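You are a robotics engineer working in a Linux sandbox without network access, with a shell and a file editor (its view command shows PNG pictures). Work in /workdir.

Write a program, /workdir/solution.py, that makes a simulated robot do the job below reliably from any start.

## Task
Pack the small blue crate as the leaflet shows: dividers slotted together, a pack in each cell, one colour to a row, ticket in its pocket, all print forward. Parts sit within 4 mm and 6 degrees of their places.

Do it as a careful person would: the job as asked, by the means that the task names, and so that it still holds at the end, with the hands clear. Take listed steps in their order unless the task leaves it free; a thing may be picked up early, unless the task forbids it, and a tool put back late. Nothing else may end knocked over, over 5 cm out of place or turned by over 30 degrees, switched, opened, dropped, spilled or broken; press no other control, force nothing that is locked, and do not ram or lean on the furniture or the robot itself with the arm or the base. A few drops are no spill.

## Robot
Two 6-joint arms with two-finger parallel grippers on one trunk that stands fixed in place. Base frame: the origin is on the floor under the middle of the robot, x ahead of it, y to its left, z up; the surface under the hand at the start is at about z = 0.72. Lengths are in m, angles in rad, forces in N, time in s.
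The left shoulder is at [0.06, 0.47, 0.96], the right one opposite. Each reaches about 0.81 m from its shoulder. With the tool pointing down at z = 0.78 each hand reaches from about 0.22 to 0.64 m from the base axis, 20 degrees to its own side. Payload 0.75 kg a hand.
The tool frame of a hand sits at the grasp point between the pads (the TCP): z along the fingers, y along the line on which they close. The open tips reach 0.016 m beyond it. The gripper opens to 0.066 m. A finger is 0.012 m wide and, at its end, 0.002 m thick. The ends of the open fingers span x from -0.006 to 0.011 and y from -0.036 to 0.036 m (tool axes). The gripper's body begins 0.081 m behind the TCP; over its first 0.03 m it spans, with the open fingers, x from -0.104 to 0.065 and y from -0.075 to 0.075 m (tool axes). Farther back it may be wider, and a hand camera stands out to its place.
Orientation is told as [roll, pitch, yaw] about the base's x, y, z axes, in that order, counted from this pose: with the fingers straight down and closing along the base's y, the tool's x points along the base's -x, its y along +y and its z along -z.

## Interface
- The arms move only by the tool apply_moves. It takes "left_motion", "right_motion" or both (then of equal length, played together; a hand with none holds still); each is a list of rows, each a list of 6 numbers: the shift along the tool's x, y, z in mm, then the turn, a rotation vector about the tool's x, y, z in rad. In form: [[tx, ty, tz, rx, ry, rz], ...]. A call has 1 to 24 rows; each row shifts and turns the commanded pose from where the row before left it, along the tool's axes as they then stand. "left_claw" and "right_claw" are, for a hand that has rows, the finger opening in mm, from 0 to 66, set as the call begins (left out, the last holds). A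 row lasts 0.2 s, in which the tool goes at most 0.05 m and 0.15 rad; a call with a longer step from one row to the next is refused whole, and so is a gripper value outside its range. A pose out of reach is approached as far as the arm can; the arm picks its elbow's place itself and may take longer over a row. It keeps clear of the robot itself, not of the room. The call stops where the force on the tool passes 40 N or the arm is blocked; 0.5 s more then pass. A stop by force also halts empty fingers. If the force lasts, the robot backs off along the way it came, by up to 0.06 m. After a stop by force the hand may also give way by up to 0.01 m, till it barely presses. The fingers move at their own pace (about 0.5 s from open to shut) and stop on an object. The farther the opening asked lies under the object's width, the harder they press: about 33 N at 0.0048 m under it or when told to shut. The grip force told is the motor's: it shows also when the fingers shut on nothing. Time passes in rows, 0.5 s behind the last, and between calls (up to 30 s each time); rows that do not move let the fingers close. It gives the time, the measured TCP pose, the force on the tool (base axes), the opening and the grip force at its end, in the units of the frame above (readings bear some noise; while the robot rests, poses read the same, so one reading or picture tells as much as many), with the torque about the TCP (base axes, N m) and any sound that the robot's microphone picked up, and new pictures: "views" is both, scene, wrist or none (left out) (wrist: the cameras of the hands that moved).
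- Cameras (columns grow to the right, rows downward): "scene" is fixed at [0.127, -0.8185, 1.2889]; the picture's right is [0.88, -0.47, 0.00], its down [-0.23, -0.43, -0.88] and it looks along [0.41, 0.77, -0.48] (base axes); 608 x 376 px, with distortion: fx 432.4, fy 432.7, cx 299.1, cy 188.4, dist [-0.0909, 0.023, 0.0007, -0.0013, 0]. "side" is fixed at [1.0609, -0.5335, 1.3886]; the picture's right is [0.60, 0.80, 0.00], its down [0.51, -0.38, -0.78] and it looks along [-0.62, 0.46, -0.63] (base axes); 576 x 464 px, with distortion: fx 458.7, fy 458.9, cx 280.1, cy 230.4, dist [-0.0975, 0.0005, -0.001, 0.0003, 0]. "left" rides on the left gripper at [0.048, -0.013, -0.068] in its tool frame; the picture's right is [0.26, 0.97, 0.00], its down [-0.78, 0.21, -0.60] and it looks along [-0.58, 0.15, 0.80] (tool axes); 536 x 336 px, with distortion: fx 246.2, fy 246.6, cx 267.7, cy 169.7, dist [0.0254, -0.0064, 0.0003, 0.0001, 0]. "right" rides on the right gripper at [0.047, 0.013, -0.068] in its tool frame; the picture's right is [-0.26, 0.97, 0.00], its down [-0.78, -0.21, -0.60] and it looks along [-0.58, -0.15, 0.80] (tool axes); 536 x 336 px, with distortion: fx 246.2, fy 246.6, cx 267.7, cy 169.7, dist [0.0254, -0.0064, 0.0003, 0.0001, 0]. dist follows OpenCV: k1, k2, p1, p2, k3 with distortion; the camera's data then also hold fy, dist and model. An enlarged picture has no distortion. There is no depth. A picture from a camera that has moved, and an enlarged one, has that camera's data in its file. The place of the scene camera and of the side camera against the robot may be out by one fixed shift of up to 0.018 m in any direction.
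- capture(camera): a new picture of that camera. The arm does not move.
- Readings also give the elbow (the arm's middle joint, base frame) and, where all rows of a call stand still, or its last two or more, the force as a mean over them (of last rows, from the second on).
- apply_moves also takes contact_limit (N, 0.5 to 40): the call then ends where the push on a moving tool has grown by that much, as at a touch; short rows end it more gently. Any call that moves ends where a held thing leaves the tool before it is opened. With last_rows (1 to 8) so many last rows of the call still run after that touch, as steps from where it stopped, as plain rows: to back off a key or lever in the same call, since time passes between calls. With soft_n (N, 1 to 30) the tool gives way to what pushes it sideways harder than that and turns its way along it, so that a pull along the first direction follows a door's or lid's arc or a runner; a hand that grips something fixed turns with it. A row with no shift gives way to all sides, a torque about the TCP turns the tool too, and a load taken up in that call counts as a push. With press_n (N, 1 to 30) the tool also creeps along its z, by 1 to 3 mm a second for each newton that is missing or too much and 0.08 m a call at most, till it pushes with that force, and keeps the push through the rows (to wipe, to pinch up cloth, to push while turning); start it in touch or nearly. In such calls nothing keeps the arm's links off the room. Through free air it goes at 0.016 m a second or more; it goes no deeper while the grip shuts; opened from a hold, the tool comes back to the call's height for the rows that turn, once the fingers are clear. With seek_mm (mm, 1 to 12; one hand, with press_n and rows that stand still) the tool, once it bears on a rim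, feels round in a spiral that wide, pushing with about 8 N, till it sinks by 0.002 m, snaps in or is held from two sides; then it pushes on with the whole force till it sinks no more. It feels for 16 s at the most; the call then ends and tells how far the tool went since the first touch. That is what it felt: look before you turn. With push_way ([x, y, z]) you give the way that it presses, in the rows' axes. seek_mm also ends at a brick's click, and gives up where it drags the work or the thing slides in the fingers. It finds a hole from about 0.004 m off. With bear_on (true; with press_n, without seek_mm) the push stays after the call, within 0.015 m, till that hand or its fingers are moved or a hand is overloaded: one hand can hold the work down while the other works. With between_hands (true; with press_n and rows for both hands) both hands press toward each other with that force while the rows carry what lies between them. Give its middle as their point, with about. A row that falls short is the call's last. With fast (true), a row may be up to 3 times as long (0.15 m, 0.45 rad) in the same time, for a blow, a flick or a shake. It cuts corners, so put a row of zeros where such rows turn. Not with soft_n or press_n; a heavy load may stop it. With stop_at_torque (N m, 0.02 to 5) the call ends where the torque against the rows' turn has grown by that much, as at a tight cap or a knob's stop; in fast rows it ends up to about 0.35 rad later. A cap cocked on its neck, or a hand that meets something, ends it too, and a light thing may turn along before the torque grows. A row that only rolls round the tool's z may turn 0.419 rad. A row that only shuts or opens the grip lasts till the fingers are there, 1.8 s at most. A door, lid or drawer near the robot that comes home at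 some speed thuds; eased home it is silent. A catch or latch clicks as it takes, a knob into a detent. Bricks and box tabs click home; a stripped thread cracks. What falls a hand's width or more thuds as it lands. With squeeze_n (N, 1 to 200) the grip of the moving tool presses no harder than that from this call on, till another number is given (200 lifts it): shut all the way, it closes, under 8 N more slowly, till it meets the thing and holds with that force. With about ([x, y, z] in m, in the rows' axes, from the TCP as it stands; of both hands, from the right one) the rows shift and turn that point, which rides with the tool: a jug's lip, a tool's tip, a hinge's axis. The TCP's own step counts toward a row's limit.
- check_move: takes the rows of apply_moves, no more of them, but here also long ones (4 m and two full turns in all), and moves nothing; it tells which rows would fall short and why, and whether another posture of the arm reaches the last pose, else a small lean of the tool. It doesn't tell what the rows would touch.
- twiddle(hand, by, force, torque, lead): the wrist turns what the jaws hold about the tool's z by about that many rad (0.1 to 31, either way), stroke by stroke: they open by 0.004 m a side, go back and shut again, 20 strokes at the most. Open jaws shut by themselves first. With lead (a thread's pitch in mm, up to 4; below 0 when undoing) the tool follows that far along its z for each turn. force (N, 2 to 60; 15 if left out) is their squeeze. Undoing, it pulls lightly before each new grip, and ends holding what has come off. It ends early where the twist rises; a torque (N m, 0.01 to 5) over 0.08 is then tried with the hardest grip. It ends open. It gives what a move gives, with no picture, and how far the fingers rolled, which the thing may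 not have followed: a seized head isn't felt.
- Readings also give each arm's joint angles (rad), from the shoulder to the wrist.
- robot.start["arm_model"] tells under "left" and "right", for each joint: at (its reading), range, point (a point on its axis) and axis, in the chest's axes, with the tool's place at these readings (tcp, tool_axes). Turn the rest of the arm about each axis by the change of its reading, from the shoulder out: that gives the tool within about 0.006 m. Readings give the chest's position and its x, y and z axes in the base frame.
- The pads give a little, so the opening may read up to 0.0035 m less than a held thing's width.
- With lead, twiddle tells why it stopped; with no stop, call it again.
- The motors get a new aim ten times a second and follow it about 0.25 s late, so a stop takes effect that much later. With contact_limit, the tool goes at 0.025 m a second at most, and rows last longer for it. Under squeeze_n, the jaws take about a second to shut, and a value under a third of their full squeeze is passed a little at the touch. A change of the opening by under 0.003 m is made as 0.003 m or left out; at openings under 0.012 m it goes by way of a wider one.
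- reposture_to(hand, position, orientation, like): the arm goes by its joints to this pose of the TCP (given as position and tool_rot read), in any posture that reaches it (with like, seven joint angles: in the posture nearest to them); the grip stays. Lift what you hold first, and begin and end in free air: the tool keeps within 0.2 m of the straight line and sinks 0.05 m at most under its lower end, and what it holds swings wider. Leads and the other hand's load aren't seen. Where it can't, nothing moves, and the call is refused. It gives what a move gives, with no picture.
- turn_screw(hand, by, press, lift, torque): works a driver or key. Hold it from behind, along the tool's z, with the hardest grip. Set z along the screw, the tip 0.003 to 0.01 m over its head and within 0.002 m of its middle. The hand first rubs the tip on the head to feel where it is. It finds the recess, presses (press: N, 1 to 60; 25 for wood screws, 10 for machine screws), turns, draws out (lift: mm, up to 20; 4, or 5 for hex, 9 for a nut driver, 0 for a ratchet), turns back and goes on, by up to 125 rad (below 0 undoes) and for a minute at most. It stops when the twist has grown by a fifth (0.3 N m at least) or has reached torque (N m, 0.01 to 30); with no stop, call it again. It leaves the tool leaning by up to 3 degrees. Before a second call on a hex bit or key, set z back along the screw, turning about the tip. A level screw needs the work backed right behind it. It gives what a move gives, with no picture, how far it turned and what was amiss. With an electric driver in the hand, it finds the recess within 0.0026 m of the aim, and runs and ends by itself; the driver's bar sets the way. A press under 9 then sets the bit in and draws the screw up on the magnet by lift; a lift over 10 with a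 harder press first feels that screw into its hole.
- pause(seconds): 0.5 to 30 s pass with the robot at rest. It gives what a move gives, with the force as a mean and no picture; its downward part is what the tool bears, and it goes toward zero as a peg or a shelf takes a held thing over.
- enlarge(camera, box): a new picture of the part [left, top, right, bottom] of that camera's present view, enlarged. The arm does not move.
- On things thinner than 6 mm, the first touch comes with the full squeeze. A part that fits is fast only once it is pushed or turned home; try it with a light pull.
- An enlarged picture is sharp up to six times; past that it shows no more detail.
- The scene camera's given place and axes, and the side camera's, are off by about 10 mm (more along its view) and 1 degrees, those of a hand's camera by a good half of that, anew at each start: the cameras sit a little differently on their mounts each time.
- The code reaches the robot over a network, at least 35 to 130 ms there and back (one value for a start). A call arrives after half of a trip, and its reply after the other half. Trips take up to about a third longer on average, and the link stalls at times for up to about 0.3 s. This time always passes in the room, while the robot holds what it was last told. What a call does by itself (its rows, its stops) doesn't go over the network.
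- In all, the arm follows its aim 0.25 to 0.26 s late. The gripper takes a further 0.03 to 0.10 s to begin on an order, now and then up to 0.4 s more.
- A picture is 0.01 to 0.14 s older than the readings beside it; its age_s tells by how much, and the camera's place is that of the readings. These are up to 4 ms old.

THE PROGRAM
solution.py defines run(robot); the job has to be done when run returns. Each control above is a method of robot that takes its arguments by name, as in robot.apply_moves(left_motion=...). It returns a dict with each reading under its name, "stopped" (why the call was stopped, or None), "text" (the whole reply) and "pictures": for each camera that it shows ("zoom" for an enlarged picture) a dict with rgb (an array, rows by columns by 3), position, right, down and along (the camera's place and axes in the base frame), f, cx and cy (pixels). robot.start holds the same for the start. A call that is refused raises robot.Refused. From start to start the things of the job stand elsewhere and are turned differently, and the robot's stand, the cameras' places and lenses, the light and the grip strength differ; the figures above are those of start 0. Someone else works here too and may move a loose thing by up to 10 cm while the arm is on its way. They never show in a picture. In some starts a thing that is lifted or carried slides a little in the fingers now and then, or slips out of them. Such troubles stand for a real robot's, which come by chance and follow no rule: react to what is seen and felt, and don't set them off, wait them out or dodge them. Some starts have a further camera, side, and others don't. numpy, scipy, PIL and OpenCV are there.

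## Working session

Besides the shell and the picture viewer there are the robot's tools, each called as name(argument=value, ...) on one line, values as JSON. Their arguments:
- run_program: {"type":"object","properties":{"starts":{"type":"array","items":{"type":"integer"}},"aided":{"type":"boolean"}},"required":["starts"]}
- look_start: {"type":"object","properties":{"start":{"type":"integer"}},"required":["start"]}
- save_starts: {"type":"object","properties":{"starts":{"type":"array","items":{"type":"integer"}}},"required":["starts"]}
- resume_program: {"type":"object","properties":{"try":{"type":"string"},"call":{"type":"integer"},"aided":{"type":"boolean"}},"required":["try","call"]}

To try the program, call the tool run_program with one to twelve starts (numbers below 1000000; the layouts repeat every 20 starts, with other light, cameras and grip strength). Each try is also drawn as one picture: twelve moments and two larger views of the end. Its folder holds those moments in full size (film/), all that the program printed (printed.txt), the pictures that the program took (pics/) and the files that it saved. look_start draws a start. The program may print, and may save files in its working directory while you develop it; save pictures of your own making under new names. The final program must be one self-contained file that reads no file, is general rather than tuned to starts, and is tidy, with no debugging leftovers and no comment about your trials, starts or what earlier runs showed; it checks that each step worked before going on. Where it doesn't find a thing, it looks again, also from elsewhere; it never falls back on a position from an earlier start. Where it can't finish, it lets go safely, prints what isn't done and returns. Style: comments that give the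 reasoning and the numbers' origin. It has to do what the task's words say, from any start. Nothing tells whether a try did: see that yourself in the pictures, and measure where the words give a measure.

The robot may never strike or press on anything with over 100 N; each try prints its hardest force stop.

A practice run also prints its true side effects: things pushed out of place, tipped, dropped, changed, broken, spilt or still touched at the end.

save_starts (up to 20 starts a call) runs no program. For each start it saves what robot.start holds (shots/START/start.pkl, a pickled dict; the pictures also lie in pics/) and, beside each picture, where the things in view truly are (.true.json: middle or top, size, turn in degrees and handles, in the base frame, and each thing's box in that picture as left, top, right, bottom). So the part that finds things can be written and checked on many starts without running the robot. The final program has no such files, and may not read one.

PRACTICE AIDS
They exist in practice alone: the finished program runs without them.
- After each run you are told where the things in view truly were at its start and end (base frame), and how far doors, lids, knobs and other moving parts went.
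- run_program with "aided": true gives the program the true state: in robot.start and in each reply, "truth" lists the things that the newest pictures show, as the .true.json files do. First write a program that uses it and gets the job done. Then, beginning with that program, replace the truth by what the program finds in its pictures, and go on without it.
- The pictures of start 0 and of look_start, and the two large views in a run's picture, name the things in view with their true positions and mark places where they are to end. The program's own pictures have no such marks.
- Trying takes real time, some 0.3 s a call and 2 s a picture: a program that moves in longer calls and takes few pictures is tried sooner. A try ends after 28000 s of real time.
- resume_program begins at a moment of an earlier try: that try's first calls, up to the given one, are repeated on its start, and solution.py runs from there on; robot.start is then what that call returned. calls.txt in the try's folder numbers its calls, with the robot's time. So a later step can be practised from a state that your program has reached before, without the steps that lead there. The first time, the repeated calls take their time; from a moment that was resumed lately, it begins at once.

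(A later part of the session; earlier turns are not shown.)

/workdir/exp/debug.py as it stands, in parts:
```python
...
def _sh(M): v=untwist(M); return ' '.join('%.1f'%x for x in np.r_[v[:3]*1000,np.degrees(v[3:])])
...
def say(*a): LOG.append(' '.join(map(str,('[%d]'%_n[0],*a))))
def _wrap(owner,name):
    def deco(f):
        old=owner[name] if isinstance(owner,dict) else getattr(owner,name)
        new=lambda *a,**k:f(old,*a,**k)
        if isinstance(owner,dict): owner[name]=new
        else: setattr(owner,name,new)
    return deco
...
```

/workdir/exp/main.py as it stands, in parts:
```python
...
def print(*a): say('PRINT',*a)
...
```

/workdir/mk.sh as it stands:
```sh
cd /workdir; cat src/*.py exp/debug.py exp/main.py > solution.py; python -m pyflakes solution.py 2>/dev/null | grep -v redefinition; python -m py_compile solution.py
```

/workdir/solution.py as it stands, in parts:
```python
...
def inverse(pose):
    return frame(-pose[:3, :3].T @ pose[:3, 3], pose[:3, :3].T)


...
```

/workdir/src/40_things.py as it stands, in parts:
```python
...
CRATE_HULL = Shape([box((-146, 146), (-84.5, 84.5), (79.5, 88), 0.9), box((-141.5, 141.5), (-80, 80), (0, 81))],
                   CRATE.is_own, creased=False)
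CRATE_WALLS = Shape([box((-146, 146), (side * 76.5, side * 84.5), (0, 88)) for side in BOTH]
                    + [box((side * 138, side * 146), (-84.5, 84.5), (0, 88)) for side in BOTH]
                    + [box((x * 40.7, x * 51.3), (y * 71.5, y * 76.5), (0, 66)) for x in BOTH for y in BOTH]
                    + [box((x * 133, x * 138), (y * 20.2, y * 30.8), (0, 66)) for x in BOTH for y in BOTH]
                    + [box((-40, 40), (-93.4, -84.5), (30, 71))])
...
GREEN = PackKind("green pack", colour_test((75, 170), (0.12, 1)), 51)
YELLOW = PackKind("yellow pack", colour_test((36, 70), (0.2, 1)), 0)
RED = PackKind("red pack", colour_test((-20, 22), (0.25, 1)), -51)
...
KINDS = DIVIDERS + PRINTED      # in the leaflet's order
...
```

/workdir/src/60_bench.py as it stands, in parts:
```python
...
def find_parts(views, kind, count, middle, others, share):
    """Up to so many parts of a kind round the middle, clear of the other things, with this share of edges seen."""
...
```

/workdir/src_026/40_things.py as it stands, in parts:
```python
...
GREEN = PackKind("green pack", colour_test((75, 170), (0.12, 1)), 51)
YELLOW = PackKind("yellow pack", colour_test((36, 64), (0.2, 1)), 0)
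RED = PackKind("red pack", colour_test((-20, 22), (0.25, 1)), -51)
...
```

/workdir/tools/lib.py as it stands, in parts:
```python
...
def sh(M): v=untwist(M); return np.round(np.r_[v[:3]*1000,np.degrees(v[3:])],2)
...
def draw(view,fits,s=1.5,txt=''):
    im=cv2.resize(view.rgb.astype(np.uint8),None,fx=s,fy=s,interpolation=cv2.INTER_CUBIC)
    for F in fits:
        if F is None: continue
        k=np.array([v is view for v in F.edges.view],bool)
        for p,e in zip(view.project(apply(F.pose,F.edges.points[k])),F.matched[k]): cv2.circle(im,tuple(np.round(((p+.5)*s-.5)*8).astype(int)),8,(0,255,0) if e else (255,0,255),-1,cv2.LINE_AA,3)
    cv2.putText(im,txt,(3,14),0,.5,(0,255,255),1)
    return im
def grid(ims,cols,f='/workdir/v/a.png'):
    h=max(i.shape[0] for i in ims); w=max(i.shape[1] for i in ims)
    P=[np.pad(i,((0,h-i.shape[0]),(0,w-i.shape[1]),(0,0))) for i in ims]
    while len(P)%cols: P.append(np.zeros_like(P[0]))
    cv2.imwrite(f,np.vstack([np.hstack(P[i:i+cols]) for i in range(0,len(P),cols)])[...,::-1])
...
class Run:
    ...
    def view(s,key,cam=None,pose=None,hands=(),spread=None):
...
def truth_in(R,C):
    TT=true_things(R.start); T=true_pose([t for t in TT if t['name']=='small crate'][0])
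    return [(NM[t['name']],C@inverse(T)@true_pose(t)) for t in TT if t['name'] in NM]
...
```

```bash
cd /workdir && cat src/60_bench.py; ls runs | tr '\n' ' '; cat exp/main.py
```

```text
# ---------------------------------------------------------------------------
# What stands where
# ---------------------------------------------------------------------------

FOG = Shape([box((-3000, 3000), (-3000, 3000), (-500, 0))], spacing=6000)       # hides all that lies below it
STAND = Shape([box((-72, 72), (-24, 24), (-20, 20))])       # the part of the stand that is round one card
PART_POINTS = 70        # a part's whole top gives about 40 edge points in a view, and it has to show in two
MAP_CELL = 0.006
MAP_X, MAP_Y = np.arange(0.1, 0.8, MAP_CELL), np.arange(-0.6, 0.6, MAP_CELL)        # the table, as far as it matters


class Part:
    """A part and its pose. home is its place in the crate's frame, once it has been seen to sit there."""

    def __init__(self, kind, pose):
        self.kind, self.pose, self.home, self.tries = kind, pose, None, 0


def fit_sheet(views, shape, pose, spread, reaches, others):
    """Only its short ends tell where a sheet is along its length, so other places are tried until they match too.

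    A single view, which may be edge-on, is not trusted with that.
    """
    def ends(one):
        return one.matched @ (0.05 + unit(one.edges.slopes[:, :3])[:, 0] ** 2)

    first = fit(views, shape, pose, spread, reaches, others)
    in_doubt = len(views) > 1 and first.share > ROUGH and first.least_share < 0.25
    for shift in (7, -7, 14, -14, 21, -21) if in_doubt else ():
        other = fit(views, shape, first.pose @ frame([shift * MM, 0, 0]), spread, (7, 4, 2), others)
        if other.least_share >= 0.25 and ends(other) > ends(first) + 1:
            return other
    return first


def fit_standing(views, kind, pose, others, doubt):
    """Measure a standing part, known to so many mm, by its top 30 mm; lower down, what holds it may hide it."""
    top = frame([0, 0, kind.height])
    pose = upright(*(pose @ top)[:3, 3], yaw_of(pose)) @ inverse(top)
    spread = spread_about(top, [doubt, doubt, doubt / 2], [kind.lean, 0.7, doubt / 2])
    return fit_sheet(views, kind.shape, pose, spread, (2.5 * doubt, doubt + 1, 2),
                     [*others, (FOG, raised(pose @ top, -0.03))])


def fit_held(views, kind, pose, pinch, others):
    """Measure a pinched part: it may have slid and turned between the fingers, but hardly across them."""
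    found = []
    for doubt, reaches in ((2, (6, 3, 2)), (7, (18, 10, 5, 2)), (14, (35, 18, 10, 5, 2))):
        spread = spread_about(frame(pinch), [doubt, 1.5, doubt], [0.4, doubt, 0.7])
        found.append(fit_sheet(views, kind.pinched, pose, spread, reaches, others))
        if found[-1].share > GOOD and found[-1].least_share > ROUGH:
            break
    # A wider search finds some match more easily, so it has to be clearly better.
    return found[np.argmax([one.share * one.count * 0.87 ** number for number, one in enumerate(found)])]


def print_evidence(views, part, others):
    """Above 0 where the pictures show print on the part's -y face or none on the other, below 0 for the reverse.

    One clear view square on to a face counts 1.
    """
    kind, evidence = part.kind, 0
    grid = np.array([[x * MM, 0, kind.lettering + z * MM] for z in np.arange(-3.5, 4) for x in range(-24, 25, 2)])
    for view in views:
        sight = apply(inverse(part.pose), view.pose[:3, 3]) - grid.mean(0)
        facing = unit(sight)[1]
        points = apply(part.pose, grid + [0, np.sign(facing) * kind.half_thickness, 0])
        pixels = view.project(points).reshape(8, -1, 2)
        # From farther off, an arm may be in the way; and a letter needs about four pixels.
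        legible = np.linalg.norm(sight) < 0.55 and np.linalg.norm(pixels[0, -1] - pixels[0, 0]) > 22
        if legible and abs(facing) > 0.3 and view.sees(points, others).all():
            # The letters' strokes vary the brightness along the line by a tenth or more, grain by about a fortieth.
            line = view.colours(pixels).sum((0, 2))[None] + 1
            roughness = (line / cv2.blur(line, (9, 1))).std()
            evidence -= np.interp(roughness, [0.025, 0.05, 0.1], [-1, 0, 1]) * facing * abs(facing)
    return evidence


def find_parts(views, kind, count, middle, others, share):
    """Up to so many parts of a kind round the middle, clear of the other things, with this share of edges seen."""
    foot = TABLE + (0.005 if kind.is_pack else 0.01)        # on the tray or the table, or in the cards' stand
    lines = [(foot + kind.height, quarter, kind.half_thickness, 2 * kind.half) for quarter in (1, 3)]
    crest = np.array([[x, 0, kind.height - 0.01] for x in np.linspace(-0.7, 0.7, 9) * kind.half])
    found, parts = [], []
    # Other things have edges of these colours too, so there are spare guesses.
    for x, y, yaw in search_upright(views, kind.shape.is_own, lines, middle, 0.65, 3 * MM, count + 14):
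        guess = upright(x, y, foot, yaw)
        near = [view for view in views if np.linalg.norm(view.pose[:2, 3] - [x, y]) < 0.42]
        sure = [(kind.solid, one.pose) for one in found if one.share > SURE and one.count > 100]
        if near and len(sure) < count and not touches(apply(guess, crest), others + sure, 0.01).any():
            found.append(fit_standing(near, kind, guess, others, 5))
    for one in sorted(found, key=lambda one: -one.share ** 2 * one.count):
        taken = others + [(kind.solid, part.pose) for part in parts]
        if one.share > share and one.count > PART_POINTS and not touches(apply(one.pose, crest), taken, 0.01).any():
            parts.append(Part(kind, one.pose))
    return parts[:count]


class Bench:
    """The crate, the parts and the bare table, as last seen."""

    def __init__(self, eyes):
        self.eyes, self.random = eyes, np.random.default_rng(0)
        self.parts, self.stands, self.earlier = [], [], []
        self.crate, self.bare = None, np.zeros((len(MAP_X), len(MAP_Y)), bool)

    def solids(self, *without):
        return [(CRATE_WALLS, self.crate)] + self.part_solids(*without)

    def part_solids(self, *without):
        return [(part.kind.solid, part.pose) for part in self.parts if part not in without]

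    def packed(self):
        return [part for part in self.parts if part.home is not None]

    def loose(self, kind):
        return [part for part in self.parts if part.kind is kind and part.home is None]

    def astray(self, kind):
        return [part for part in self.loose(kind) if self.holds(part.pose)]

    def vacant(self, kind):
        return [home for home in kind.homes if not any(part.home is home for part in self.parts)]

    def unfinished(self):
        return [kind for kind in KINDS if self.vacant(kind)]

    def lacking(self, kind):
        return len(self.vacant(kind)) - len(self.loose(kind))

    def holds(self, pose):
        return (abs(apply(inverse(self.crate), pose[:3, 3])[:2]) < [0.146, 0.095]).all()

    def set_crate(self, pose):
        """Note a new pose of the crate; what is in it goes along."""
        level = upright(*pose[:2, 3], TABLE, yaw_of(pose))
        for part in self.packed():
            part.pose = level @ inverse(self.crate) @ part.pose
        self.crate = level

    def track_crate(self, views):
        """Follow the crate, and place each view by it. Tells whether it has stayed, within a nudge of 12 mm."""
        def measure(pose):
            level = facing_like(upright(*pose[:2, 3], TABLE, yaw_of(pose)), before)
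            return [fit([view], CRATE, level, spread, (7, 3, 2), self.part_solids()) for view in views]

        def share(fits):
            return sum(one.share * one.count for one in fits) / (sum(one.count for one in fits) + 20)

        before, spread = self.crate, spread_about(np.eye(4), 2, 0.4)        # a calibrated arm is about that good
        found = measure(before)
        for source in (*views, *self.eyes.fixed):
            if share(found) < GOOD:
                rough = spot_crate(source if source in views else self.eyes.look(source), before[:2, 3], 0.35)
                found = max(found, measure(rough.pose), key=share) if rough else found
        if share(found) < FAIR:
            raise Missing("the crate is not where it was")
        # A view that shows little of the crate, or matches much worse than the others, stays where its arm has it.
        weights = [one.count * (one.count > 40 and one.share > 0.6 * share(found)) for one in found]
        self.set_crate(before @ twist(np.average([untwist(inverse(before) @ one.pose) for one in found], 0,
                                                 np.add(weights, 1e-6))))
        for view, one, weight in zip(views, found, weights):
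            if weight:
                view.pose = self.crate @ inverse(one.pose) @ view.pose
            view.spread = carried(inverse(view.pose) @ self.crate) @ (spread_of(one.covariance) if weight else spread)
        return abs(apply(self.crate, CRATE.corners) - apply(before, CRATE.corners)).max() < 12 * MM

    def nearest_home(self, part):
        homes = self.vacant(part.kind) if part.home is None else [part.home]
        return min(homes, key=lambda home: np.linalg.norm((self.crate @ home - part.pose)[:3, 3]))

    def judge(self, part):
        """Note whether a part sits in its home, within the 4 mm and 6 degrees asked."""
        home, middle = self.nearest_home(part), frame([0, 0, part.kind.height / 2])
        # A divider's ends are hidden in the grooves, but the walls leave it only 1 mm to go that way;
        # likewise the pocket leaves the ticket only 2 mm across.
        limits = np.r_[np.array([16 if part.kind in DIVIDERS else 4, 6 if part.kind is TICKET else 4, 4]) * MM,
                       [6 * DEG] * 3]
        misses = [untwist(inverse(place @ middle) @ part.pose @ middle) / limits
                  for place in part.kind.ways_round(self.crate @ home)]
        worst = np.linalg.norm(np.reshape(misses, (-1, 2, 3)), axis=2).max(1).min()
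        # A third is kept for the measurement's own error; less with each try, and none once a later step has begun.
        passed = any(KINDS.index(other.kind) > KINDS.index(part.kind) for other in self.packed())
        part.home = home if worst < (1 if passed else min(0.55 + 0.1 * part.tries, 1)) else None

    def fit_at_home(self, views, part):
        """Measure a part in the crate. A knock can turn a pack by 15 degrees in its cell, so it is sought so, too."""
        home, found = facing_like(self.crate @ self.nearest_home(part), part.pose), []
        for turn in (0, -10, 10) if part.kind.is_pack else (0,):
            found.append(fit_standing(views, part.kind, home @ upright(0, 0, 0, turn * DEG), self.solids(part), 3))
            if found[-1].share > SURE:
                break
        # An unturned part is the likeliest, so another fit has to be clearly better.
        return max(found, key=lambda one: one.count * (1.1 if one is found[0] else 1))

    def inspect(self):
        """Measure what is in the crate. Each hand looks from two sides, steeply enough to see over a row of packs."""
        target, views = apply(self.crate, [0, 0, 0.11]), []
        for arm, other in itertools.permutations(self.eyes.arms.values()):
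            self.eyes.park(other)
            for heading in (165, 95):
                self.eyes.aim(arm, target, heading * DEG * arm.outward, 0.32, 55 * DEG)
                views.append(self.eyes.look(arm.side))
        self.eyes.park(arm)
        views += [self.eyes.look(camera, apply(self.crate, CRATE.corners * [1, 1, 1.7])) for camera in self.eyes.fixed]
        self.track_crate(views)
        # A part that was lost from sight may stand in a vacant place, so one is supposed there until that is measured.
        for kind in self.unfinished()[:1]:
            if self.lacking(kind) and not self.astray(kind):
                self.parts += [Part(kind, self.crate @ home) for home in self.vacant(kind)]
        inside = [part for part in self.parts if self.holds(part.pose)]
        # Packs hide the dividers, and also keep them in place.
        for part in [part for part in inside if part.kind in PRINTED] or inside:
            found = self.fit_at_home(views, part)
            if found.share > FAIR and found.count > PART_POINTS:
                part.pose = found.pose
                if part.kind in PRINTED and print_evidence(views, part, self.solids(part)) < 0:
                    self.find_print(part, [])
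                self.judge(part)
            elif part.home is None or len(found.matched) > 100:     # with that many edges in view, it would have shown
                self.parts.remove(part)

    def survey(self):
        """Find the loose parts and the bare table, with each hand looking over its side of the crate.

        While a part is lacking, they look again from other places, and fewer of its edges will do.
        """
        views = []
        for again in range(3):
            for arm, other in itertools.permutations(self.eyes.arms.values()):
                self.eyes.park(other)
                for aside, heading in ((0.2, 180), (0.32, 140), (0.38, 90), (0.26, 70)):
                    target = np.r_[self.crate[:2, 3] + [-0.03, aside * arm.outward], TABLE + 0.1]
                    target[:2] += again * self.random.uniform(-0.06, 0.06, 2)
                    self.eyes.aim(arm, target, (heading + 20 * again) * DEG * arm.outward, 0.38, 58 * DEG)
                    views.append(self.eyes.look(arm.side))
                    views[-1].spread = spread_about(np.eye(4), 1, 0.2)      # far from where it was calibrated
            self.track_crate(views[-8::4])
            self.parts = [part for part in self.parts if self.holds(part.pose)]
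            for kind in KINDS:
                if self.lacking(kind):
                    self.parts += find_parts(views, kind, self.lacking(kind), self.crate[:2, 3],
                                             [(CRATE_HULL, self.crate), *self.solids()], 0.5 - 0.07 * again)
            if not any(map(self.lacking, KINDS)):
                break
        for kind in PRINTED:
            for part in self.loose(kind):
                self.find_print(part, views)
        self.map_table(self.earlier + views)
        self.earlier = []

    def find_print(self, part, views):
        """Turn the part's pose so that its print faces -y; look at it closely where the views leave that open."""
        arm, other = sorted(self.eyes.arms.values(), key=lambda arm: np.linalg.norm(arm.shoulder - part.pose[:3, 3]))
        near_side = yaw_of(part.pose) + np.sign(apply(inverse(part.pose), arm.shoulder)[1]) * np.pi / 2
        top = apply(part.pose, [0, 0, part.kind.height])
        for heading, elevation in ((0, 45), (25, 35), (-25, 55), (180, 55)):
            if abs(print_evidence(views, part, self.solids(part))) < 0.25:
                self.eyes.park(other)
                self.eyes.aim(arm, top, near_side + heading * DEG, 0.3, elevation * DEG)
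                views.append(self.eyes.look(arm.side, top + 0.05 * CORNERS))
        if print_evidence(views, part, self.solids(part)) < 0:
            part.pose = part.pose @ HALF_TURN

    def map_table(self, views):
        """The table is bare where most views that reach it show its yellow cloth or its wood."""
        points = np.array([[x, y, TABLE] for x in MAP_X for y in MAP_Y])
        colours = np.array([view.colours(view.project(points)) for view in views])
        seen = ~is_robot(colours) & [view.sees(points, self.solids()) for view in views]
        bare = (seen & colour_test((28, 68), (0.3, 1))(colours)).sum(0) > 0.6 * seen.sum(0)
        bare |= touches(points, [(CRATE_HULL, self.crate)], 0.012) | (self.bare.ravel() & ~seen.any(0))
        # Specks and scraps of tape, up to 50 square centimetres, are no obstacle.
        _, labels, stats, _ = cv2.connectedComponentsWithStats((~bare).astype(np.uint8).reshape(len(MAP_X), -1))
        bare |= stats[labels.ravel(), cv2.CC_STAT_AREA] * MAP_CELL ** 2 < 0.005
        # The cards' stand is as brown as the wood, so it is known only by the cards that were seen in it.
        self.stands += [(STAND, part.pose) for kind in (*DIVIDERS, TICKET) for part in self.loose(kind)]
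        self.bare = (bare & ~touches(points, self.stands, 0)).reshape(len(MAP_X), -1)

    def is_bare(self, points):
        cells = np.rint((points[..., :2] - [MAP_X[0], MAP_Y[0]]) / MAP_CELL).astype(int) + 1
        return np.pad(self.bare, 1)[tuple(np.moveaxis(np.clip(cells, 0, np.add(self.bare.shape, 1)), -1, 0))]
013_start100 013_start101 013_start102 013_start104 013_start107 013_start108 014_start120 014_start123 014_start124 014_start131 015_start141 015_start142 015_start143 015_start145 015_start146 015_start147 015_start149 015_start150 015_start152 015_start153 016_start154 016_start155 016_start156 016_start157 016_start158 016_start159 017_start160 017_start161 017_start162 017_start164 017_start168 017_start171 017_start174 017_start175 017_start176 017_start177 017_start178 017_start179 018_start183 018_start185 018_start186 018_start187 018_start189 018_start192 019_start203 019_start212 020_start192 020_start203 021_start200 021_start201 021_start202 021_start204 021_start205 021_start206 021_start207 021_start208 021_start209 021_start210 021_start211 021_start223 022_start123456 022_start213 022_start214 022_start215 022_start216 022_start217 022_start218 022_start219 022_start232 022_start500003 022_start731205 022_start999998 023_start245 023_start249 023_start254 023_start257 024_start249 024_start269 025_start215 025_start269 025_start281 026_start215 027_start300 027_start301 027_start302 027_start303 027_start304 027_start305 027_start306 027_start307 027_start309 027_start315 028_start305 
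def state_of(J):
    B=J.bench
    return dict(n=_n[0],t=J.eyes.link.readings['time_s'],crate=B.crate,parts=[(KINDS.index(p.kind),p.pose,None if p.home is None else [h is p.home for h in p.kind.homes].index(True)) for p in B.parts],bare=B.bare,stands=[p for s,p in B.stands],fixed=dict(J.eyes.fixed),arms={h:(a.errors.copy(),a.lead_errors.copy(),a.command.copy(),a.mount.copy()) for h,a in J.arms.items()})
DBG['states']=[]
@_wrap(Job,'step')
def _(old,s):
    DBG['states'].append(state_of(s)); return old(s)
_print=print
def print(*a): say('PRINT',*a)
_run=run
def run(robot):
    try: _run(robot)
    except Exception: say(traceback.format_exc()); _print(traceback.format_exc().split('\n')[-2])
    finally:
        dump(); open('log.txt','w').write('\n'.join(LOG)); _print('\n'.join(l[:130] for l in LOG if any(w in l for w in('STOPPED','SOUND','PRINT','TROUBLE','OFF'))))
```

```bash
cd /workdir && head -30 tools/lib.py; cd tools; for r in 021_start210 022_start219; do timeout 250 python z18.py $r; done; cd ..; sed -i 's/colour_test((36, 70), (0.2, 1)), 0)/colour_test((36, 64), (0.2, 1)), 0)/' src/40_things.py; cd tools;  for r in 021_start210 022_start219; do timeout 250 python z18.py $r; done; cd ..; sed -i 's/colour_test((36, 64), (0.2, 1)), 0)/colour_test((36, 70), (0.2, 1)), 0)/' src/40_things.py; grep -n "^YELLOW" src/40_things.py
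```

```text
import glob,pickle,json,time,sys,types
for _f in sorted(glob.glob('/workdir/src/*.py')): exec(compile(open(_f).read(),_f,'exec'))
np.set_printoptions(precision=2,suppress=True,linewidth=190)
I4=np.eye(4)
def sh(M): v=untwist(M); return np.round(np.r_[v[:3]*1000,np.degrees(v[3:])],2)
def told(p):
    U,_,V=np.linalg.svd(np.column_stack([p['right'],p['down'],p['along']])); return frame(p['position'],U@V)
def loadpic(f):
    p=json.load(open(f[:-4]+'.json')); p['rgb']=cv2.imread(f)[...,::-1].copy(); return p
def draw(view,fits,s=1.5,txt=''):
    im=cv2.resize(view.rgb.astype(np.uint8),None,fx=s,fy=s,interpolation=cv2.INTER_CUBIC)
    for F in fits:
        if F is None: continue
        k=np.array([v is view for v in F.edges.view],bool)
        for p,e in zip(view.project(apply(F.pose,F.edges.points[k])),F.matched[k]): cv2.circle(im,tuple(np.round(((p+.5)*s-.5)*8).astype(int)),8,(0,255,0) if e else (255,0,255),-1,cv2.LINE_AA,3)
    cv2.putText(im,txt,(3,14),0,.5,(0,255,255),1)
    return im
def grid(ims,cols,f='/workdir/v/a.png'):
    h=max(i.shape[0] for i in ims); w=max(i.shape[1] for i in ims)
    P=[np.pad(i,((0,h-i.shape[0]),(0,w-i.shape[1]),(0,0))) for i in ims]
    while len(P)%cols: P.append(np.zeros_like(P[0]))
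    cv2.imwrite(f,np.vstack([np.hstack(P[i:i+cols]) for i in range(0,len(P),cols)])[...,::-1])
def true_things(s):
    th={}
    for f in glob.glob(f'/workdir/shots/{s%20}/pics/*.true.json'):
        for t in json.load(open(f))['things']: th[(t['name'],tuple(t['centre']))]=t
    return list(th.values())
def true_pose(t):
    return frame([*t['centre'][:2],t['foot_top_z'][0]],[0,0,t['yaw']*DEG])@frame([0,.0045*(t['name']=='small crate'),0])
class Run:
210 2 e1 214>0 | 2 e3 233>0 | 2 e3 72>0 | moved max 1.2, share +0.02
219 2 e2 279>0 | 2 e3 280>0 | 3 e6 25>0 | moved max 1.1, share +0.01
210 2 e1 214>0 | 2 e3 233>0 | 2 e3 72>0 | moved max 1.2, share +0.02
219 2 e2 279>0 | 2 e3 280>0 | 3 e6 25>0 | moved max 1.1, share +0.01
133:YELLOW = PackKind("yellow pack", colour_test((36, 70), (0.2, 1)), 0)
```

```bash
cd /workdir/tools && cat > z19.py <<'E'
from lib import *
import lib
old=fit_standing; got=[]
def fs(*a):
    F=old(*a); got.append(F); return F
lib.fit_standing=fs
for d in sorted(glob.glob('/workdir/runs/'+sys.argv[1]+'*')):
    R=Run(d.split('/')[-1]); S=R.D['states'][0]; C=S['crate']; vs={}
    for f in R.fits:
        if f['n']<=S['n'] and f['reaches'][0]==12.5:
            for v in f['views']: vs[v[0]]=v
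    print(len(vs),sorted(vs))
    views=[R.view(*v) for v in sorted(vs.values(),key=lambda v:v[0])[:8]]; T=truth_in(R,C); sol=[(CRATE_HULL,C),(CRATE_WALLS,C)]
    for K in KINDS[:4]:
        got.clear(); ps=find_parts(views,K,len(K.homes),C[:2,3],sol,.5); sol+=[(K.solid,p.pose) for p in ps]
    for k,t in T:
        if k is K: print('true',sh(t))
    for f in got: print(sh(f.pose),'%.2f/%d'%(f.share,f.count))
    grid([draw(v,[f for f in got if min(np.linalg.norm((t-f.pose)[:2,3]) for k,t in T if k is K)<.015],1) for v in views],3)
E
python z19.py 021_start210
```

```text
16 [(60, 'right'), (62, 'right'), (64, 'right'), (66, 'right'), (69, 'left'), (71, 'left'), (73, 'left'), (75, 'left'), (78, 'right'), (80, 'right'), (82, 'right'), (84, 'right'), (87, 'left'), (89, 'left'), (91, 'left'), (93, 'left')]
true [400.51 534.24 726.     0.     0.   -74.84]
true [293.21 291.93 726.     0.     0.   -76.84]
true [324.56 518.02 726.     0.     0.   -77.84]
[294.87 293.35 726.4   -0.29  -0.06 103.53] 0.59/236
[327.06 519.58 726.01  -0.01  -0.17 101.75] 0.62/186
[403.77 536.09 725.75  -0.06  -0.01 102.82] 0.45/89
[ 394.85 -231.34  724.43   -0.01    0.08   14.44] 0.11/37
[282.6  343.9  726.78  -0.08  -0.05 103.51] 0.19/78
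[ 400.9  -192.02  724.51    0.02   -0.05   16.48] 0.21/43
[307.41 242.52 726.36   0.09  -0.17 104.6 ] 0.41/63
[ 289.51 -225.13  726.12    0.02   -0.2    12.58] 0.28/76
[ 295.61 -252.68  725.66    0.01   -0.09   11.77] 0.14/58
[ 476.58 -465.85  725.24    0.      0.01   -0.04] 0.25/46
[434.17 614.54 725.57   0.03  -0.09   1.89] 0.42/46
[ 481.9  -308.04  727.8    -0.05    0.03   96.42] 0.32/54
[ 345.84 -205.22  725.98    0.01   -0.03   12.76] 0.24/50
[237.03 284.03 725.77   0.1   -0.09  96.14] 0.31/58
[ 285.06 -296.27  723.84   -0.07    0.06   96.87] 0.20/80
[ 441.09 -218.67  725.18    0.01   -0.09   11.96] 0.26/57
[ 391.37 -416.65  725.34    0.01   -0.06   10.97] 0.34/67
```

View /workdir/v/a.png

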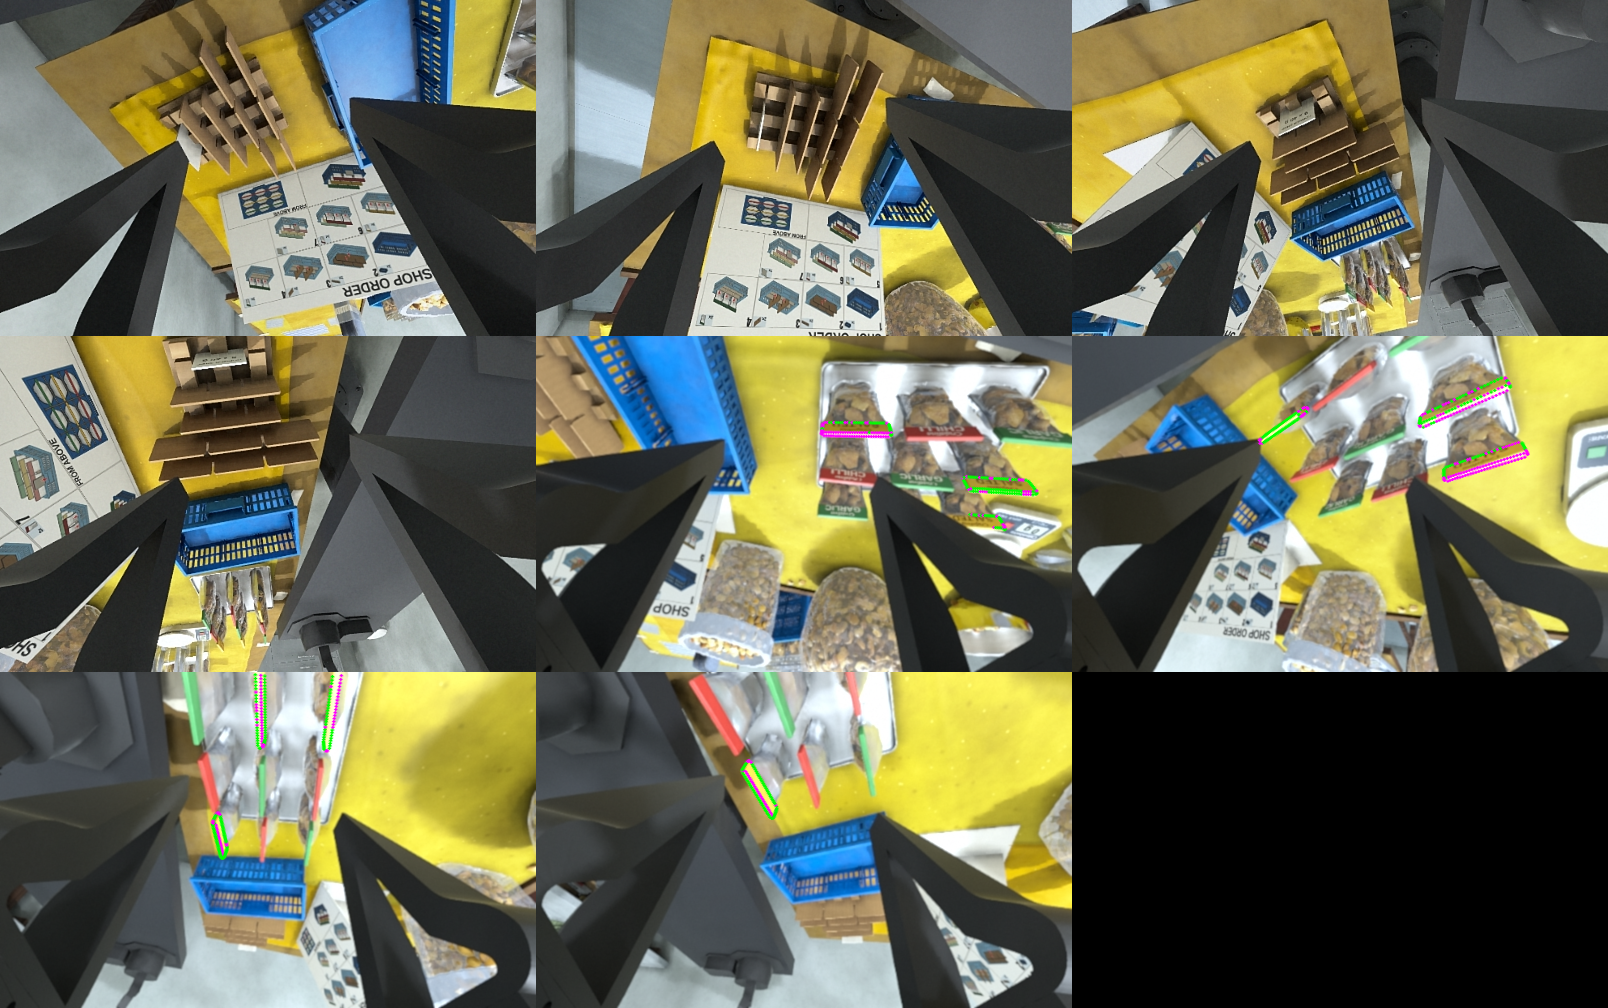

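```bash
cd /workdir && cat > exp/inject6.py <<'E'
# on start 305 nothing is forced for the first steps; later the first (and sometimes second) look is made to fail
_K=dict(n=0,skip=0)
@_wrap(Hand,'measure_standing')
def _(old,s,part):
    _K['n']+=1; _K['skip']=0 if _K['n']<3 else (2,0,4,2,0)[_K['n']%5]
    if _K['skip']: say('INJECT skip',_K['skip'])
    try: old(s,part)
    finally: _K['skip']=0
@_wrap(globals(),'fit_standing')
def _(old,views,kind,pose,*a):
    F=old(views,kind,pose,*a)
    if _K['skip']:
        _K['skip']-=1
        if _K['skip']%2: say('      would',_sh(inverse(pose)@F.pose),'%.2f/%d'%(F.share,F.count))
        F=F._replace(share=.1)
    return F
E
sh mk.sh; cat exp/inject6.py >> solution.py; python -m py_compile solution.py
```

```text
(no output)
```

run_program(starts=[305,210])

```text
start 305: the program ran to its end; ended at 1907 s after 1153 calls; force stops 0; side effects: none; picture: runs/029_start305/film.png
truly, at the start (base frame, m): small crate middle [0.471, -0.201, 0.764], turned 4.0 degrees; long divider middle [0.512, -0.365, 0.765], turned -8.0 degrees; short divider middle [0.5, -0.444, 0.765], turned -8.0 degrees; long divider middle [0.506, -0.405, 0.765], turned -8.0 degrees; short divider middle [0.494, -0.484, 0.765], turned -8.0 degrees; order ticket middle [0.489, -0.524, 0.766], turned -8.0 degrees; garlic pack middle [0.438, 0.184, 0.794], turned -82.0 degrees; garlic pack middle [0.533, 0.092, 0.794], turned -80.0 degrees; garlic pack middle [0.342, 0.276, 0.794], turned -83.0 degrees; salted pack middle [0.496, 0.303, 0.794], turned -77.0 degrees; salted pack middle [0.379, 0.066, 0.794], turned -79.0 degrees; salted pack middle [0.419, 0.29, 0.794], turned -80.0 degrees; chilli pack middle [0.361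, 0.171, 0.794], turned -77.0 degrees; chilli pack middle [0.456, 0.079, 0.794], turned -83.0 degrees; chilli pack middle [0.514, 0.198, 0.794], turned -79.0 degrees; flavour tray middle [0.438, 0.184, 0.727], turned -80.0 degrees
truly, at the end (base frame, m): small crate middle [0.471, -0.202, 0.764], turned 4.0 degrees; long divider middle [0.472, -0.223, 0.761], turned -176.0 degrees; short divider middle [0.517, -0.194, 0.761], turned -86.0 degrees; long divider middle [0.468, -0.172, 0.761], turned -176.0 degrees; short divider middle [0.425, -0.2, 0.761], turned -86.0 degrees; order ticket middle [0.476, -0.286, 0.796], turned 4.0 degrees; garlic pack middle [0.556, -0.14, 0.794], turned 3.0 degrees; garlic pack middle [0.374, -0.153, 0.794], turned 4.0 degrees; garlic pack middle [0.467, -0.148, 0.794], turned 4.0 degrees; salted pack middle [0.379, -0.204, 0.794], turned 4.0 degrees; salted pack middle [0.562, -0.191, 0.794], turned 3.0 degrees; salted pack middle [0.47, -0.197, 0.794], turned 3.0 degrees; chilli pack middle [0.565, -0.241, 0.794], turned 4.0 degrees; chilli pack middle [0.382, -0.253, 0.794], turned 4.0 degrees; chilli pack middle [0.475, -0.247, 0.794], turned 4.0 degrees; stiff open pouch middle [0.575, 0.71, 0.815], turned -95.0 degrees
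truly, parts that move: bench scale tare button slides from 0 (shut) to 2 (open) mm: -0 at the start, -0 to -0 on the way, -0 at the end
[258] TROUBLE a short divider is not where it was
[258] PRINT Setback: a short divider is not where it was.
[1153] PRINT The crate is packed.

start 210: the program ran to its end; ended at 1375 s after 874 calls; force stops 0; side effects: none; picture: runs/029_start210/film.png
truly, at the start (base frame, m): small crate middle [0.381, 0.025, 0.764], turned 16.0 degrees; long divider middle [0.384, -0.172, 0.765], turned 13.0 degrees; short divider middle [0.402, -0.25, 0.765], turned 13.0 degrees; long divider middle [0.393, -0.211, 0.765], turned 13.0 degrees; short divider middle [0.411, -0.289, 0.765], turned 13.0 degrees; order ticket middle [0.42, -0.328, 0.766], turned 13.0 degrees; garlic pack middle [0.347, 0.413, 0.794], turned -80.0 degrees; garlic pack middle [0.445, 0.324, 0.794], turned -78.0 degrees; garlic pack middle [0.249, 0.502, 0.794], turned -81.0 degrees; salted pack middle [0.401, 0.534, 0.794], turned -75.0 degrees; salted pack middle [0.293, 0.292, 0.794], turned -77.0 degrees; salted pack middle [0.325, 0.518, 0.794], turned -78.0 degrees; chilli pack middle [0.271, 0.397, 0.794], turned -75.0 degrees; chilli pack middle [0.369, 0.308, 0.794], turned -81.0 degrees; chilli pack middle [0.423, 0.429, 0.794], turned -77.0 degrees; flavour tray middle [0.347, 0.413, 0.727], turned -78.0 degrees
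truly, at the end (base frame, m): small crate middle [0.382, 0.025, 0.764], turned 16.0 degrees; long divider middle [0.373, 0.054, 0.761], turned -164.0 degrees; short divider middle [0.337, 0.016, 0.761], turned -74.0 degrees; long divider middle [0.388, 0.005, 0.761], turned -164.0 degrees; short divider middle [0.425, 0.042, 0.761], turned -74.0 degrees; order ticket middle [0.406, -0.056, 0.796], turned 16.0 degrees; garlic pack middle [0.365, 0.078, 0.794], turned 16.0 degrees; garlic pack middle [0.454, 0.104, 0.794], turned 16.0 degrees; garlic pack middle [0.278, 0.052, 0.794], turned 16.0 degrees; salted pack middle [0.291, 0.004, 0.794], turned 16.0 degrees; salted pack middle [0.38, 0.029, 0.794], turned 16.0 degrees; salted pack middle [0.468, 0.054, 0.794], turned 16.0 degrees; chilli pack middle [0.306, -0.045, 0.794], turned 16.0 degrees; chilli pack middle [0.483, 0.005, 0.794], turned 16.0 degrees; chilli pack middle [0.396, -0.019, 0.794], turned 16.0 degrees; flavour tray middle [0.347, 0.413, 0.727], turned -78.0 degrees
truly, parts that move: bench scale tare button slides from 0 (shut) to 2 (open) mm: -0 at the start, -0 to -0 on the way, -0 at the end
[566] TROUBLE the fingers missed a yellow pack
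[566] PRINT Setback: the fingers missed a yellow pack.
[874] PRINT The crate is packed.
```

```bash
cd /workdir; awk -F'[][]' '$2>=225 && $2<=262' runs/029_start305/log.txt | cut -c1-170; echo; awk -F'[][]' '$2>=548 && $2<=570' runs/029_start210/log.txt | cut -c1-170; echo; grep -A3 "INJECT" runs/029_start210/log.txt | grep -E "would|stands" | cut -c1-80
```

```text
[227]    held -0.9 0.1 81.1 -0.1 0.2 0.0 | grip 0.1 0.0 -1.1 0.0 0.2 0.0 0.83 0.62/415 0.80/350 0.82/988 0.76/997 0.76/1220 room 0.44
[232]    held -0.3 0.4 69.0 -0.0 0.1 -0.0 | grip 0.1 0.0 -1.0 0.0 0.1 0.0 0.84 0.62/352 0.80/303 0.81/982 0.78/1005 0.78/1212 room 0.43
[237]    held 0.4 -0.3 55.6 0.1 0.1 -0.0 | grip 0.2 0.0 -1.1 0.0 0.2 0.0 0.88 0.54/298 0.76/239 0.81/976 0.76/991 0.77/1194 room 0.41
[242]    held -0.5 -1.0 6.0 -0.3 -0.2 0.1 | grip 0.6 0.0 -1.0 0.0 -0.1 0.0 0.93 0.50/103 0.78/49 0.81/955 0.77/977 0.77/1131 room 0.34
[249]    stands -0.8 0.3 0.1 0.2 0.2 -0.2 0.97 0.72/283
[250]    judged short divider ok -1.2 -0.6 0.1 -0.0 0.0 -0.0 0.97 0.72/283
[250] short divider right from 492.7 -477.9 730.6 0.0 -0.0 172.3 to -46.0 0.0 6.0 0.0 0.0 90.0 grip 0.0 0.0 62.0 180.0 -0.0 0.0
[253] INJECT skip 4
[254]       would -0.1 2.8 0.1 0.0 0.0 -0.3 0.87/53
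[256]       would -0.0 5.8 -0.1 0.0 0.0 -0.1 1.00/19
[258] TROUBLE a short divider is not where it was
[258]    stands 0.0 0.0 0.0 0.0 0.0 0.0 0.45 0.19/45
[258] PRINT Setback: a short divider is not where it was.
[259] inspect

[548] INJECT skip 2
[552]       would 0.7 1.6 -0.1 0.2 -0.1 -0.1 0.82/333
[557]    stands 0.4 1.3 0.2 0.2 -0.0 -0.1 0.85 0.71/317
[558]    judged yellow pack ok -0.7 -0.1 0.2 -0.0 -0.1 -0.2 0.85 0.71/317
[558] yellow pack right from 388.9 -418.9 725.5 -0.0 -0.1 4.4 to -92.0 0.0 6.0 0.0 0.0 0.0 grip 0.0 0.0 128.0 0.0 180.0 0.0
[564]    stands -0.1 1.4 -0.3 -0.0 0.1 0.1 0.70 0.08/57
[566] TROUBLE the fingers missed a yellow pack
[566] PRINT Setback: the fingers missed a yellow pack.
[568] inspect

[142]       would -0.6 0.2 -0.1 -0.0 0.0 -0.1 0.82/90
[144]    stands 0.1 0.2 -0.0 -0.0 0.1 -0.1 0.71 0.09/22
[214]       would -0.1 -0.9 0.0 0.0 -0.0 -0.1 0.90/52
[216]    stands 0.0 -0.9 -0.0 0.0 -0.0 -0.1 1.00 1.00/18
[264]       would -0.5 -0.0 -0.1 -0.0 0.0 -0.1 0.91/53
[266]       would -0.0 -2.8 -0.0 -0.0 0.0 -0.1 1.00/17
[268]    stands -1.1 0.1 -0.1 -0.0 0.1 -0.1 0.90 0.30/96
[310]       would -0.9 0.1 0.2 0.0 0.1 0.1 0.89/209
[315]    stands -0.2 0.2 0.1 0.0 0.2 0.0 0.93 0.23/178
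[366]       would 0.7 -0.2 0.2 -0.2 -0.3 -0.1 0.90/291
[371]    stands 0.5 0.2 0.2 -0.2 -0.2 -0.0 0.91 0.69/261
[406]       would -0.6 -0.2 0.3 -0.1 0.1 0.2 0.91/372
[411]       would -0.5 -0.4 0.4 -0.2 0.0 0.1 0.90/333
[416]    stands -0.6 -0.5 0.4 -0.2 0.1 0.2 0.88 0.72/379
[420]       would 0.2 -0.2 0.2 0.0 -0.2 0.8 0.91/74
[422]    stands 0.3 0.1 -0.1 0.0 -0.1 0.9 1.00 1.00/44
[476]       would 1.0 0.0 0.4 -0.1 -0.0 -0.2 0.81/66
[478]    stands -0.8 0.4 0.1 -0.1 0.0 0.5 0.91 0.47/39
[518]       would -0.5 -0.5 0.1 -0.3 0.2 -0.6 0.74/60
[520]       would -0.7 -0.1 0.1 -0.1 0.2 0.2 0.89/40
[522]    stands -0.4 -1.1 0.2 -0.2 0.1 -0.1 0.90 0.87/98
[552]       would 0.7 1.6 -0.1 0.2 -0.1 -0.1 0.82/333
[557]    stands 0.4 1.3 0.2 0.2 -0.0 -0.1 0.85 0.71/317
[606]       would 1.1 0.6 0.0 0.0 -0.1 0.5 0.57/46
[608]    stands 0.0 -0.4 0.1 0.0 -0.0 0.5 0.64 0.47/28
[663]       would -0.0 1.6 0.4 -0.0 0.3 0.8 0.73/80
[665]       would 0.1 0.5 0.3 -0.0 0.3 0.1 0.86/24
[667]    stands 0.1 1.3 0.7 -0.1 0.2 0.5 0.69 0.43/66
[702]       would 0.3 -1.2 0.4 -0.5 -0.2 -0.2 0.70/215
[707]    stands 0.4 -1.1 0.4 -0.5 -0.2 -0.2 0.92 0.89/214
[742]       would 0.3 0.9 0.6 0.1 0.4 -0.2 0.75/278
[747]    stands 0.0 0.6 0.7 0.0 0.4 -0.0 0.95 0.91/319
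[785]       would -0.3 -1.4 1.0 -0.0 0.1 0.0 0.94/337
[790]       would -0.7 -1.7 1.1 -0.1 0.2 0.3 0.94/282
[795]    stands -0.2 -1.4 0.9 -0.1 0.0 0.0 0.94 0.80/389
[816]       would 0.1 1.1 0.1 1.2 -0.0 0.2 0.88/43
[818]    stands -0.3 -0.9 -0.0 -0.8 0.1 -0.0 0.71 0.40/17
```

```bash
cd /workdir && awk -F'[][]' '$2>=500 && $2<=640' runs/029_start210/log.txt | grep -v held | cut -c1-170; ls runs/029_start210/pics | grep -E "^5[4-9][0-9].*png" | tr '\n' ' '; sed -n 560,570p runs/029_start210/calls.txt | cut -c1-200
```

```text
[514]    stands 0.2 -1.5 -0.0 -0.2 -0.5 -0.3 0.82 0.60/209
[515]    judged yellow pack ok -0.6 -1.0 -0.0 0.0 -0.0 -0.0 0.82 0.60/209
[515] yellow pack left from 294.6 292.8 726.6 0.0 -0.3 -76.4 to 0.0 0.0 6.0 0.0 0.0 0.0 grip 0.0 0.0 128.0 0.0 180.0 0.0
[517] INJECT skip 4
[518]       would -0.5 -0.5 0.1 -0.3 0.2 -0.6 0.74/60
[520]       would -0.7 -0.1 0.1 -0.1 0.2 0.2 0.89/40
[522]    stands -0.4 -1.1 0.2 -0.2 0.1 -0.1 0.90 0.87/98
[548] INJECT skip 2
[552]       would 0.7 1.6 -0.1 0.2 -0.1 -0.1 0.82/333
[557]    stands 0.4 1.3 0.2 0.2 -0.0 -0.1 0.85 0.71/317
[558]    judged yellow pack ok -0.7 -0.1 0.2 -0.0 -0.1 -0.2 0.85 0.71/317
[558] yellow pack right from 388.9 -418.9 725.5 -0.0 -0.1 4.4 to -92.0 0.0 6.0 0.0 0.0 0.0 grip 0.0 0.0 128.0 0.0 180.0 0.0
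[564]    stands -0.1 1.4 -0.3 -0.0 0.1 0.1 0.70 0.08/57
[566] TROUBLE the fingers missed a yellow pack
[566] PRINT Setback: the fingers missed a yellow pack.
[568] inspect
[582]    judged green pack ok -0.6 -0.5 0.6 -0.1 -0.0 -0.1 0.85 0.80/436
[582]    judged green pack ok -1.3 -0.2 0.6 -0.0 -0.1 -0.1 0.88 0.80/450
[582]    judged green pack ok -0.1 -0.5 0.5 -0.0 0.0 -0.1 0.91 0.79/403
[582]    judged yellow pack ok -1.3 -0.2 1.0 0.1 0.0 0.0 0.79 0.71/404
[582]    judged yellow pack ok -1.0 -1.4 0.8 -0.0 -0.1 -0.1 0.84 0.75/390
[601]    print yellow pack 0.49
[601]    print red pack 0.53
[601]    print red pack 0.35
[601]    print red pack 0.43
[601]    print ticket 0.42
[601] yellow pack left from 403.7 535.5 726.0 0.1 0.0 -75.5 to -92.0 0.0 6.0 0.0 0.0 0.0 grip 0.0 0.0 128.0 0.0 180.0 0.0
[605] INJECT skip 2
[606]       would 1.1 0.6 0.0 0.0 -0.1 0.5 0.57/46
[608]    stands 0.0 -0.4 0.1 0.0 -0.0 0.5 0.64 0.47/28
540_zoom.png 541_zoom.png 542_zoom.png 548_left.png 549_zoom.png 550_zoom.png 551_zoom.png 556_left.png 557_zoom.png 558_zoom.png 559_zoom.png 563_left.png 565_left.png 567_left.png 572_left.png 573_zoom.png 574_zoom.png 575_zoom.png 577_left.png 578_zoom.png 579_zoom.png 580_zoom.png 582_left.png 583_zoom.png 585_zoom.png 586_zoom.png 588_left.png 589_zoom.png 590_zoom.png 591_zoom.png 595_left.png 596_zoom.png 597_zoom.png 598_zoom.png 560 879.1 s apply_moves
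561 880.6 s apply_moves
562 885.2 s apply_moves
563 888.6 s apply_moves
564 888.7 s capture
565 891.5 s apply_moves
566 893.0 s apply_moves
567 894.6 s apply_moves
568 898.4 s apply_moves
569 903.1 s apply_moves
570 906.9 s apply_moves
```

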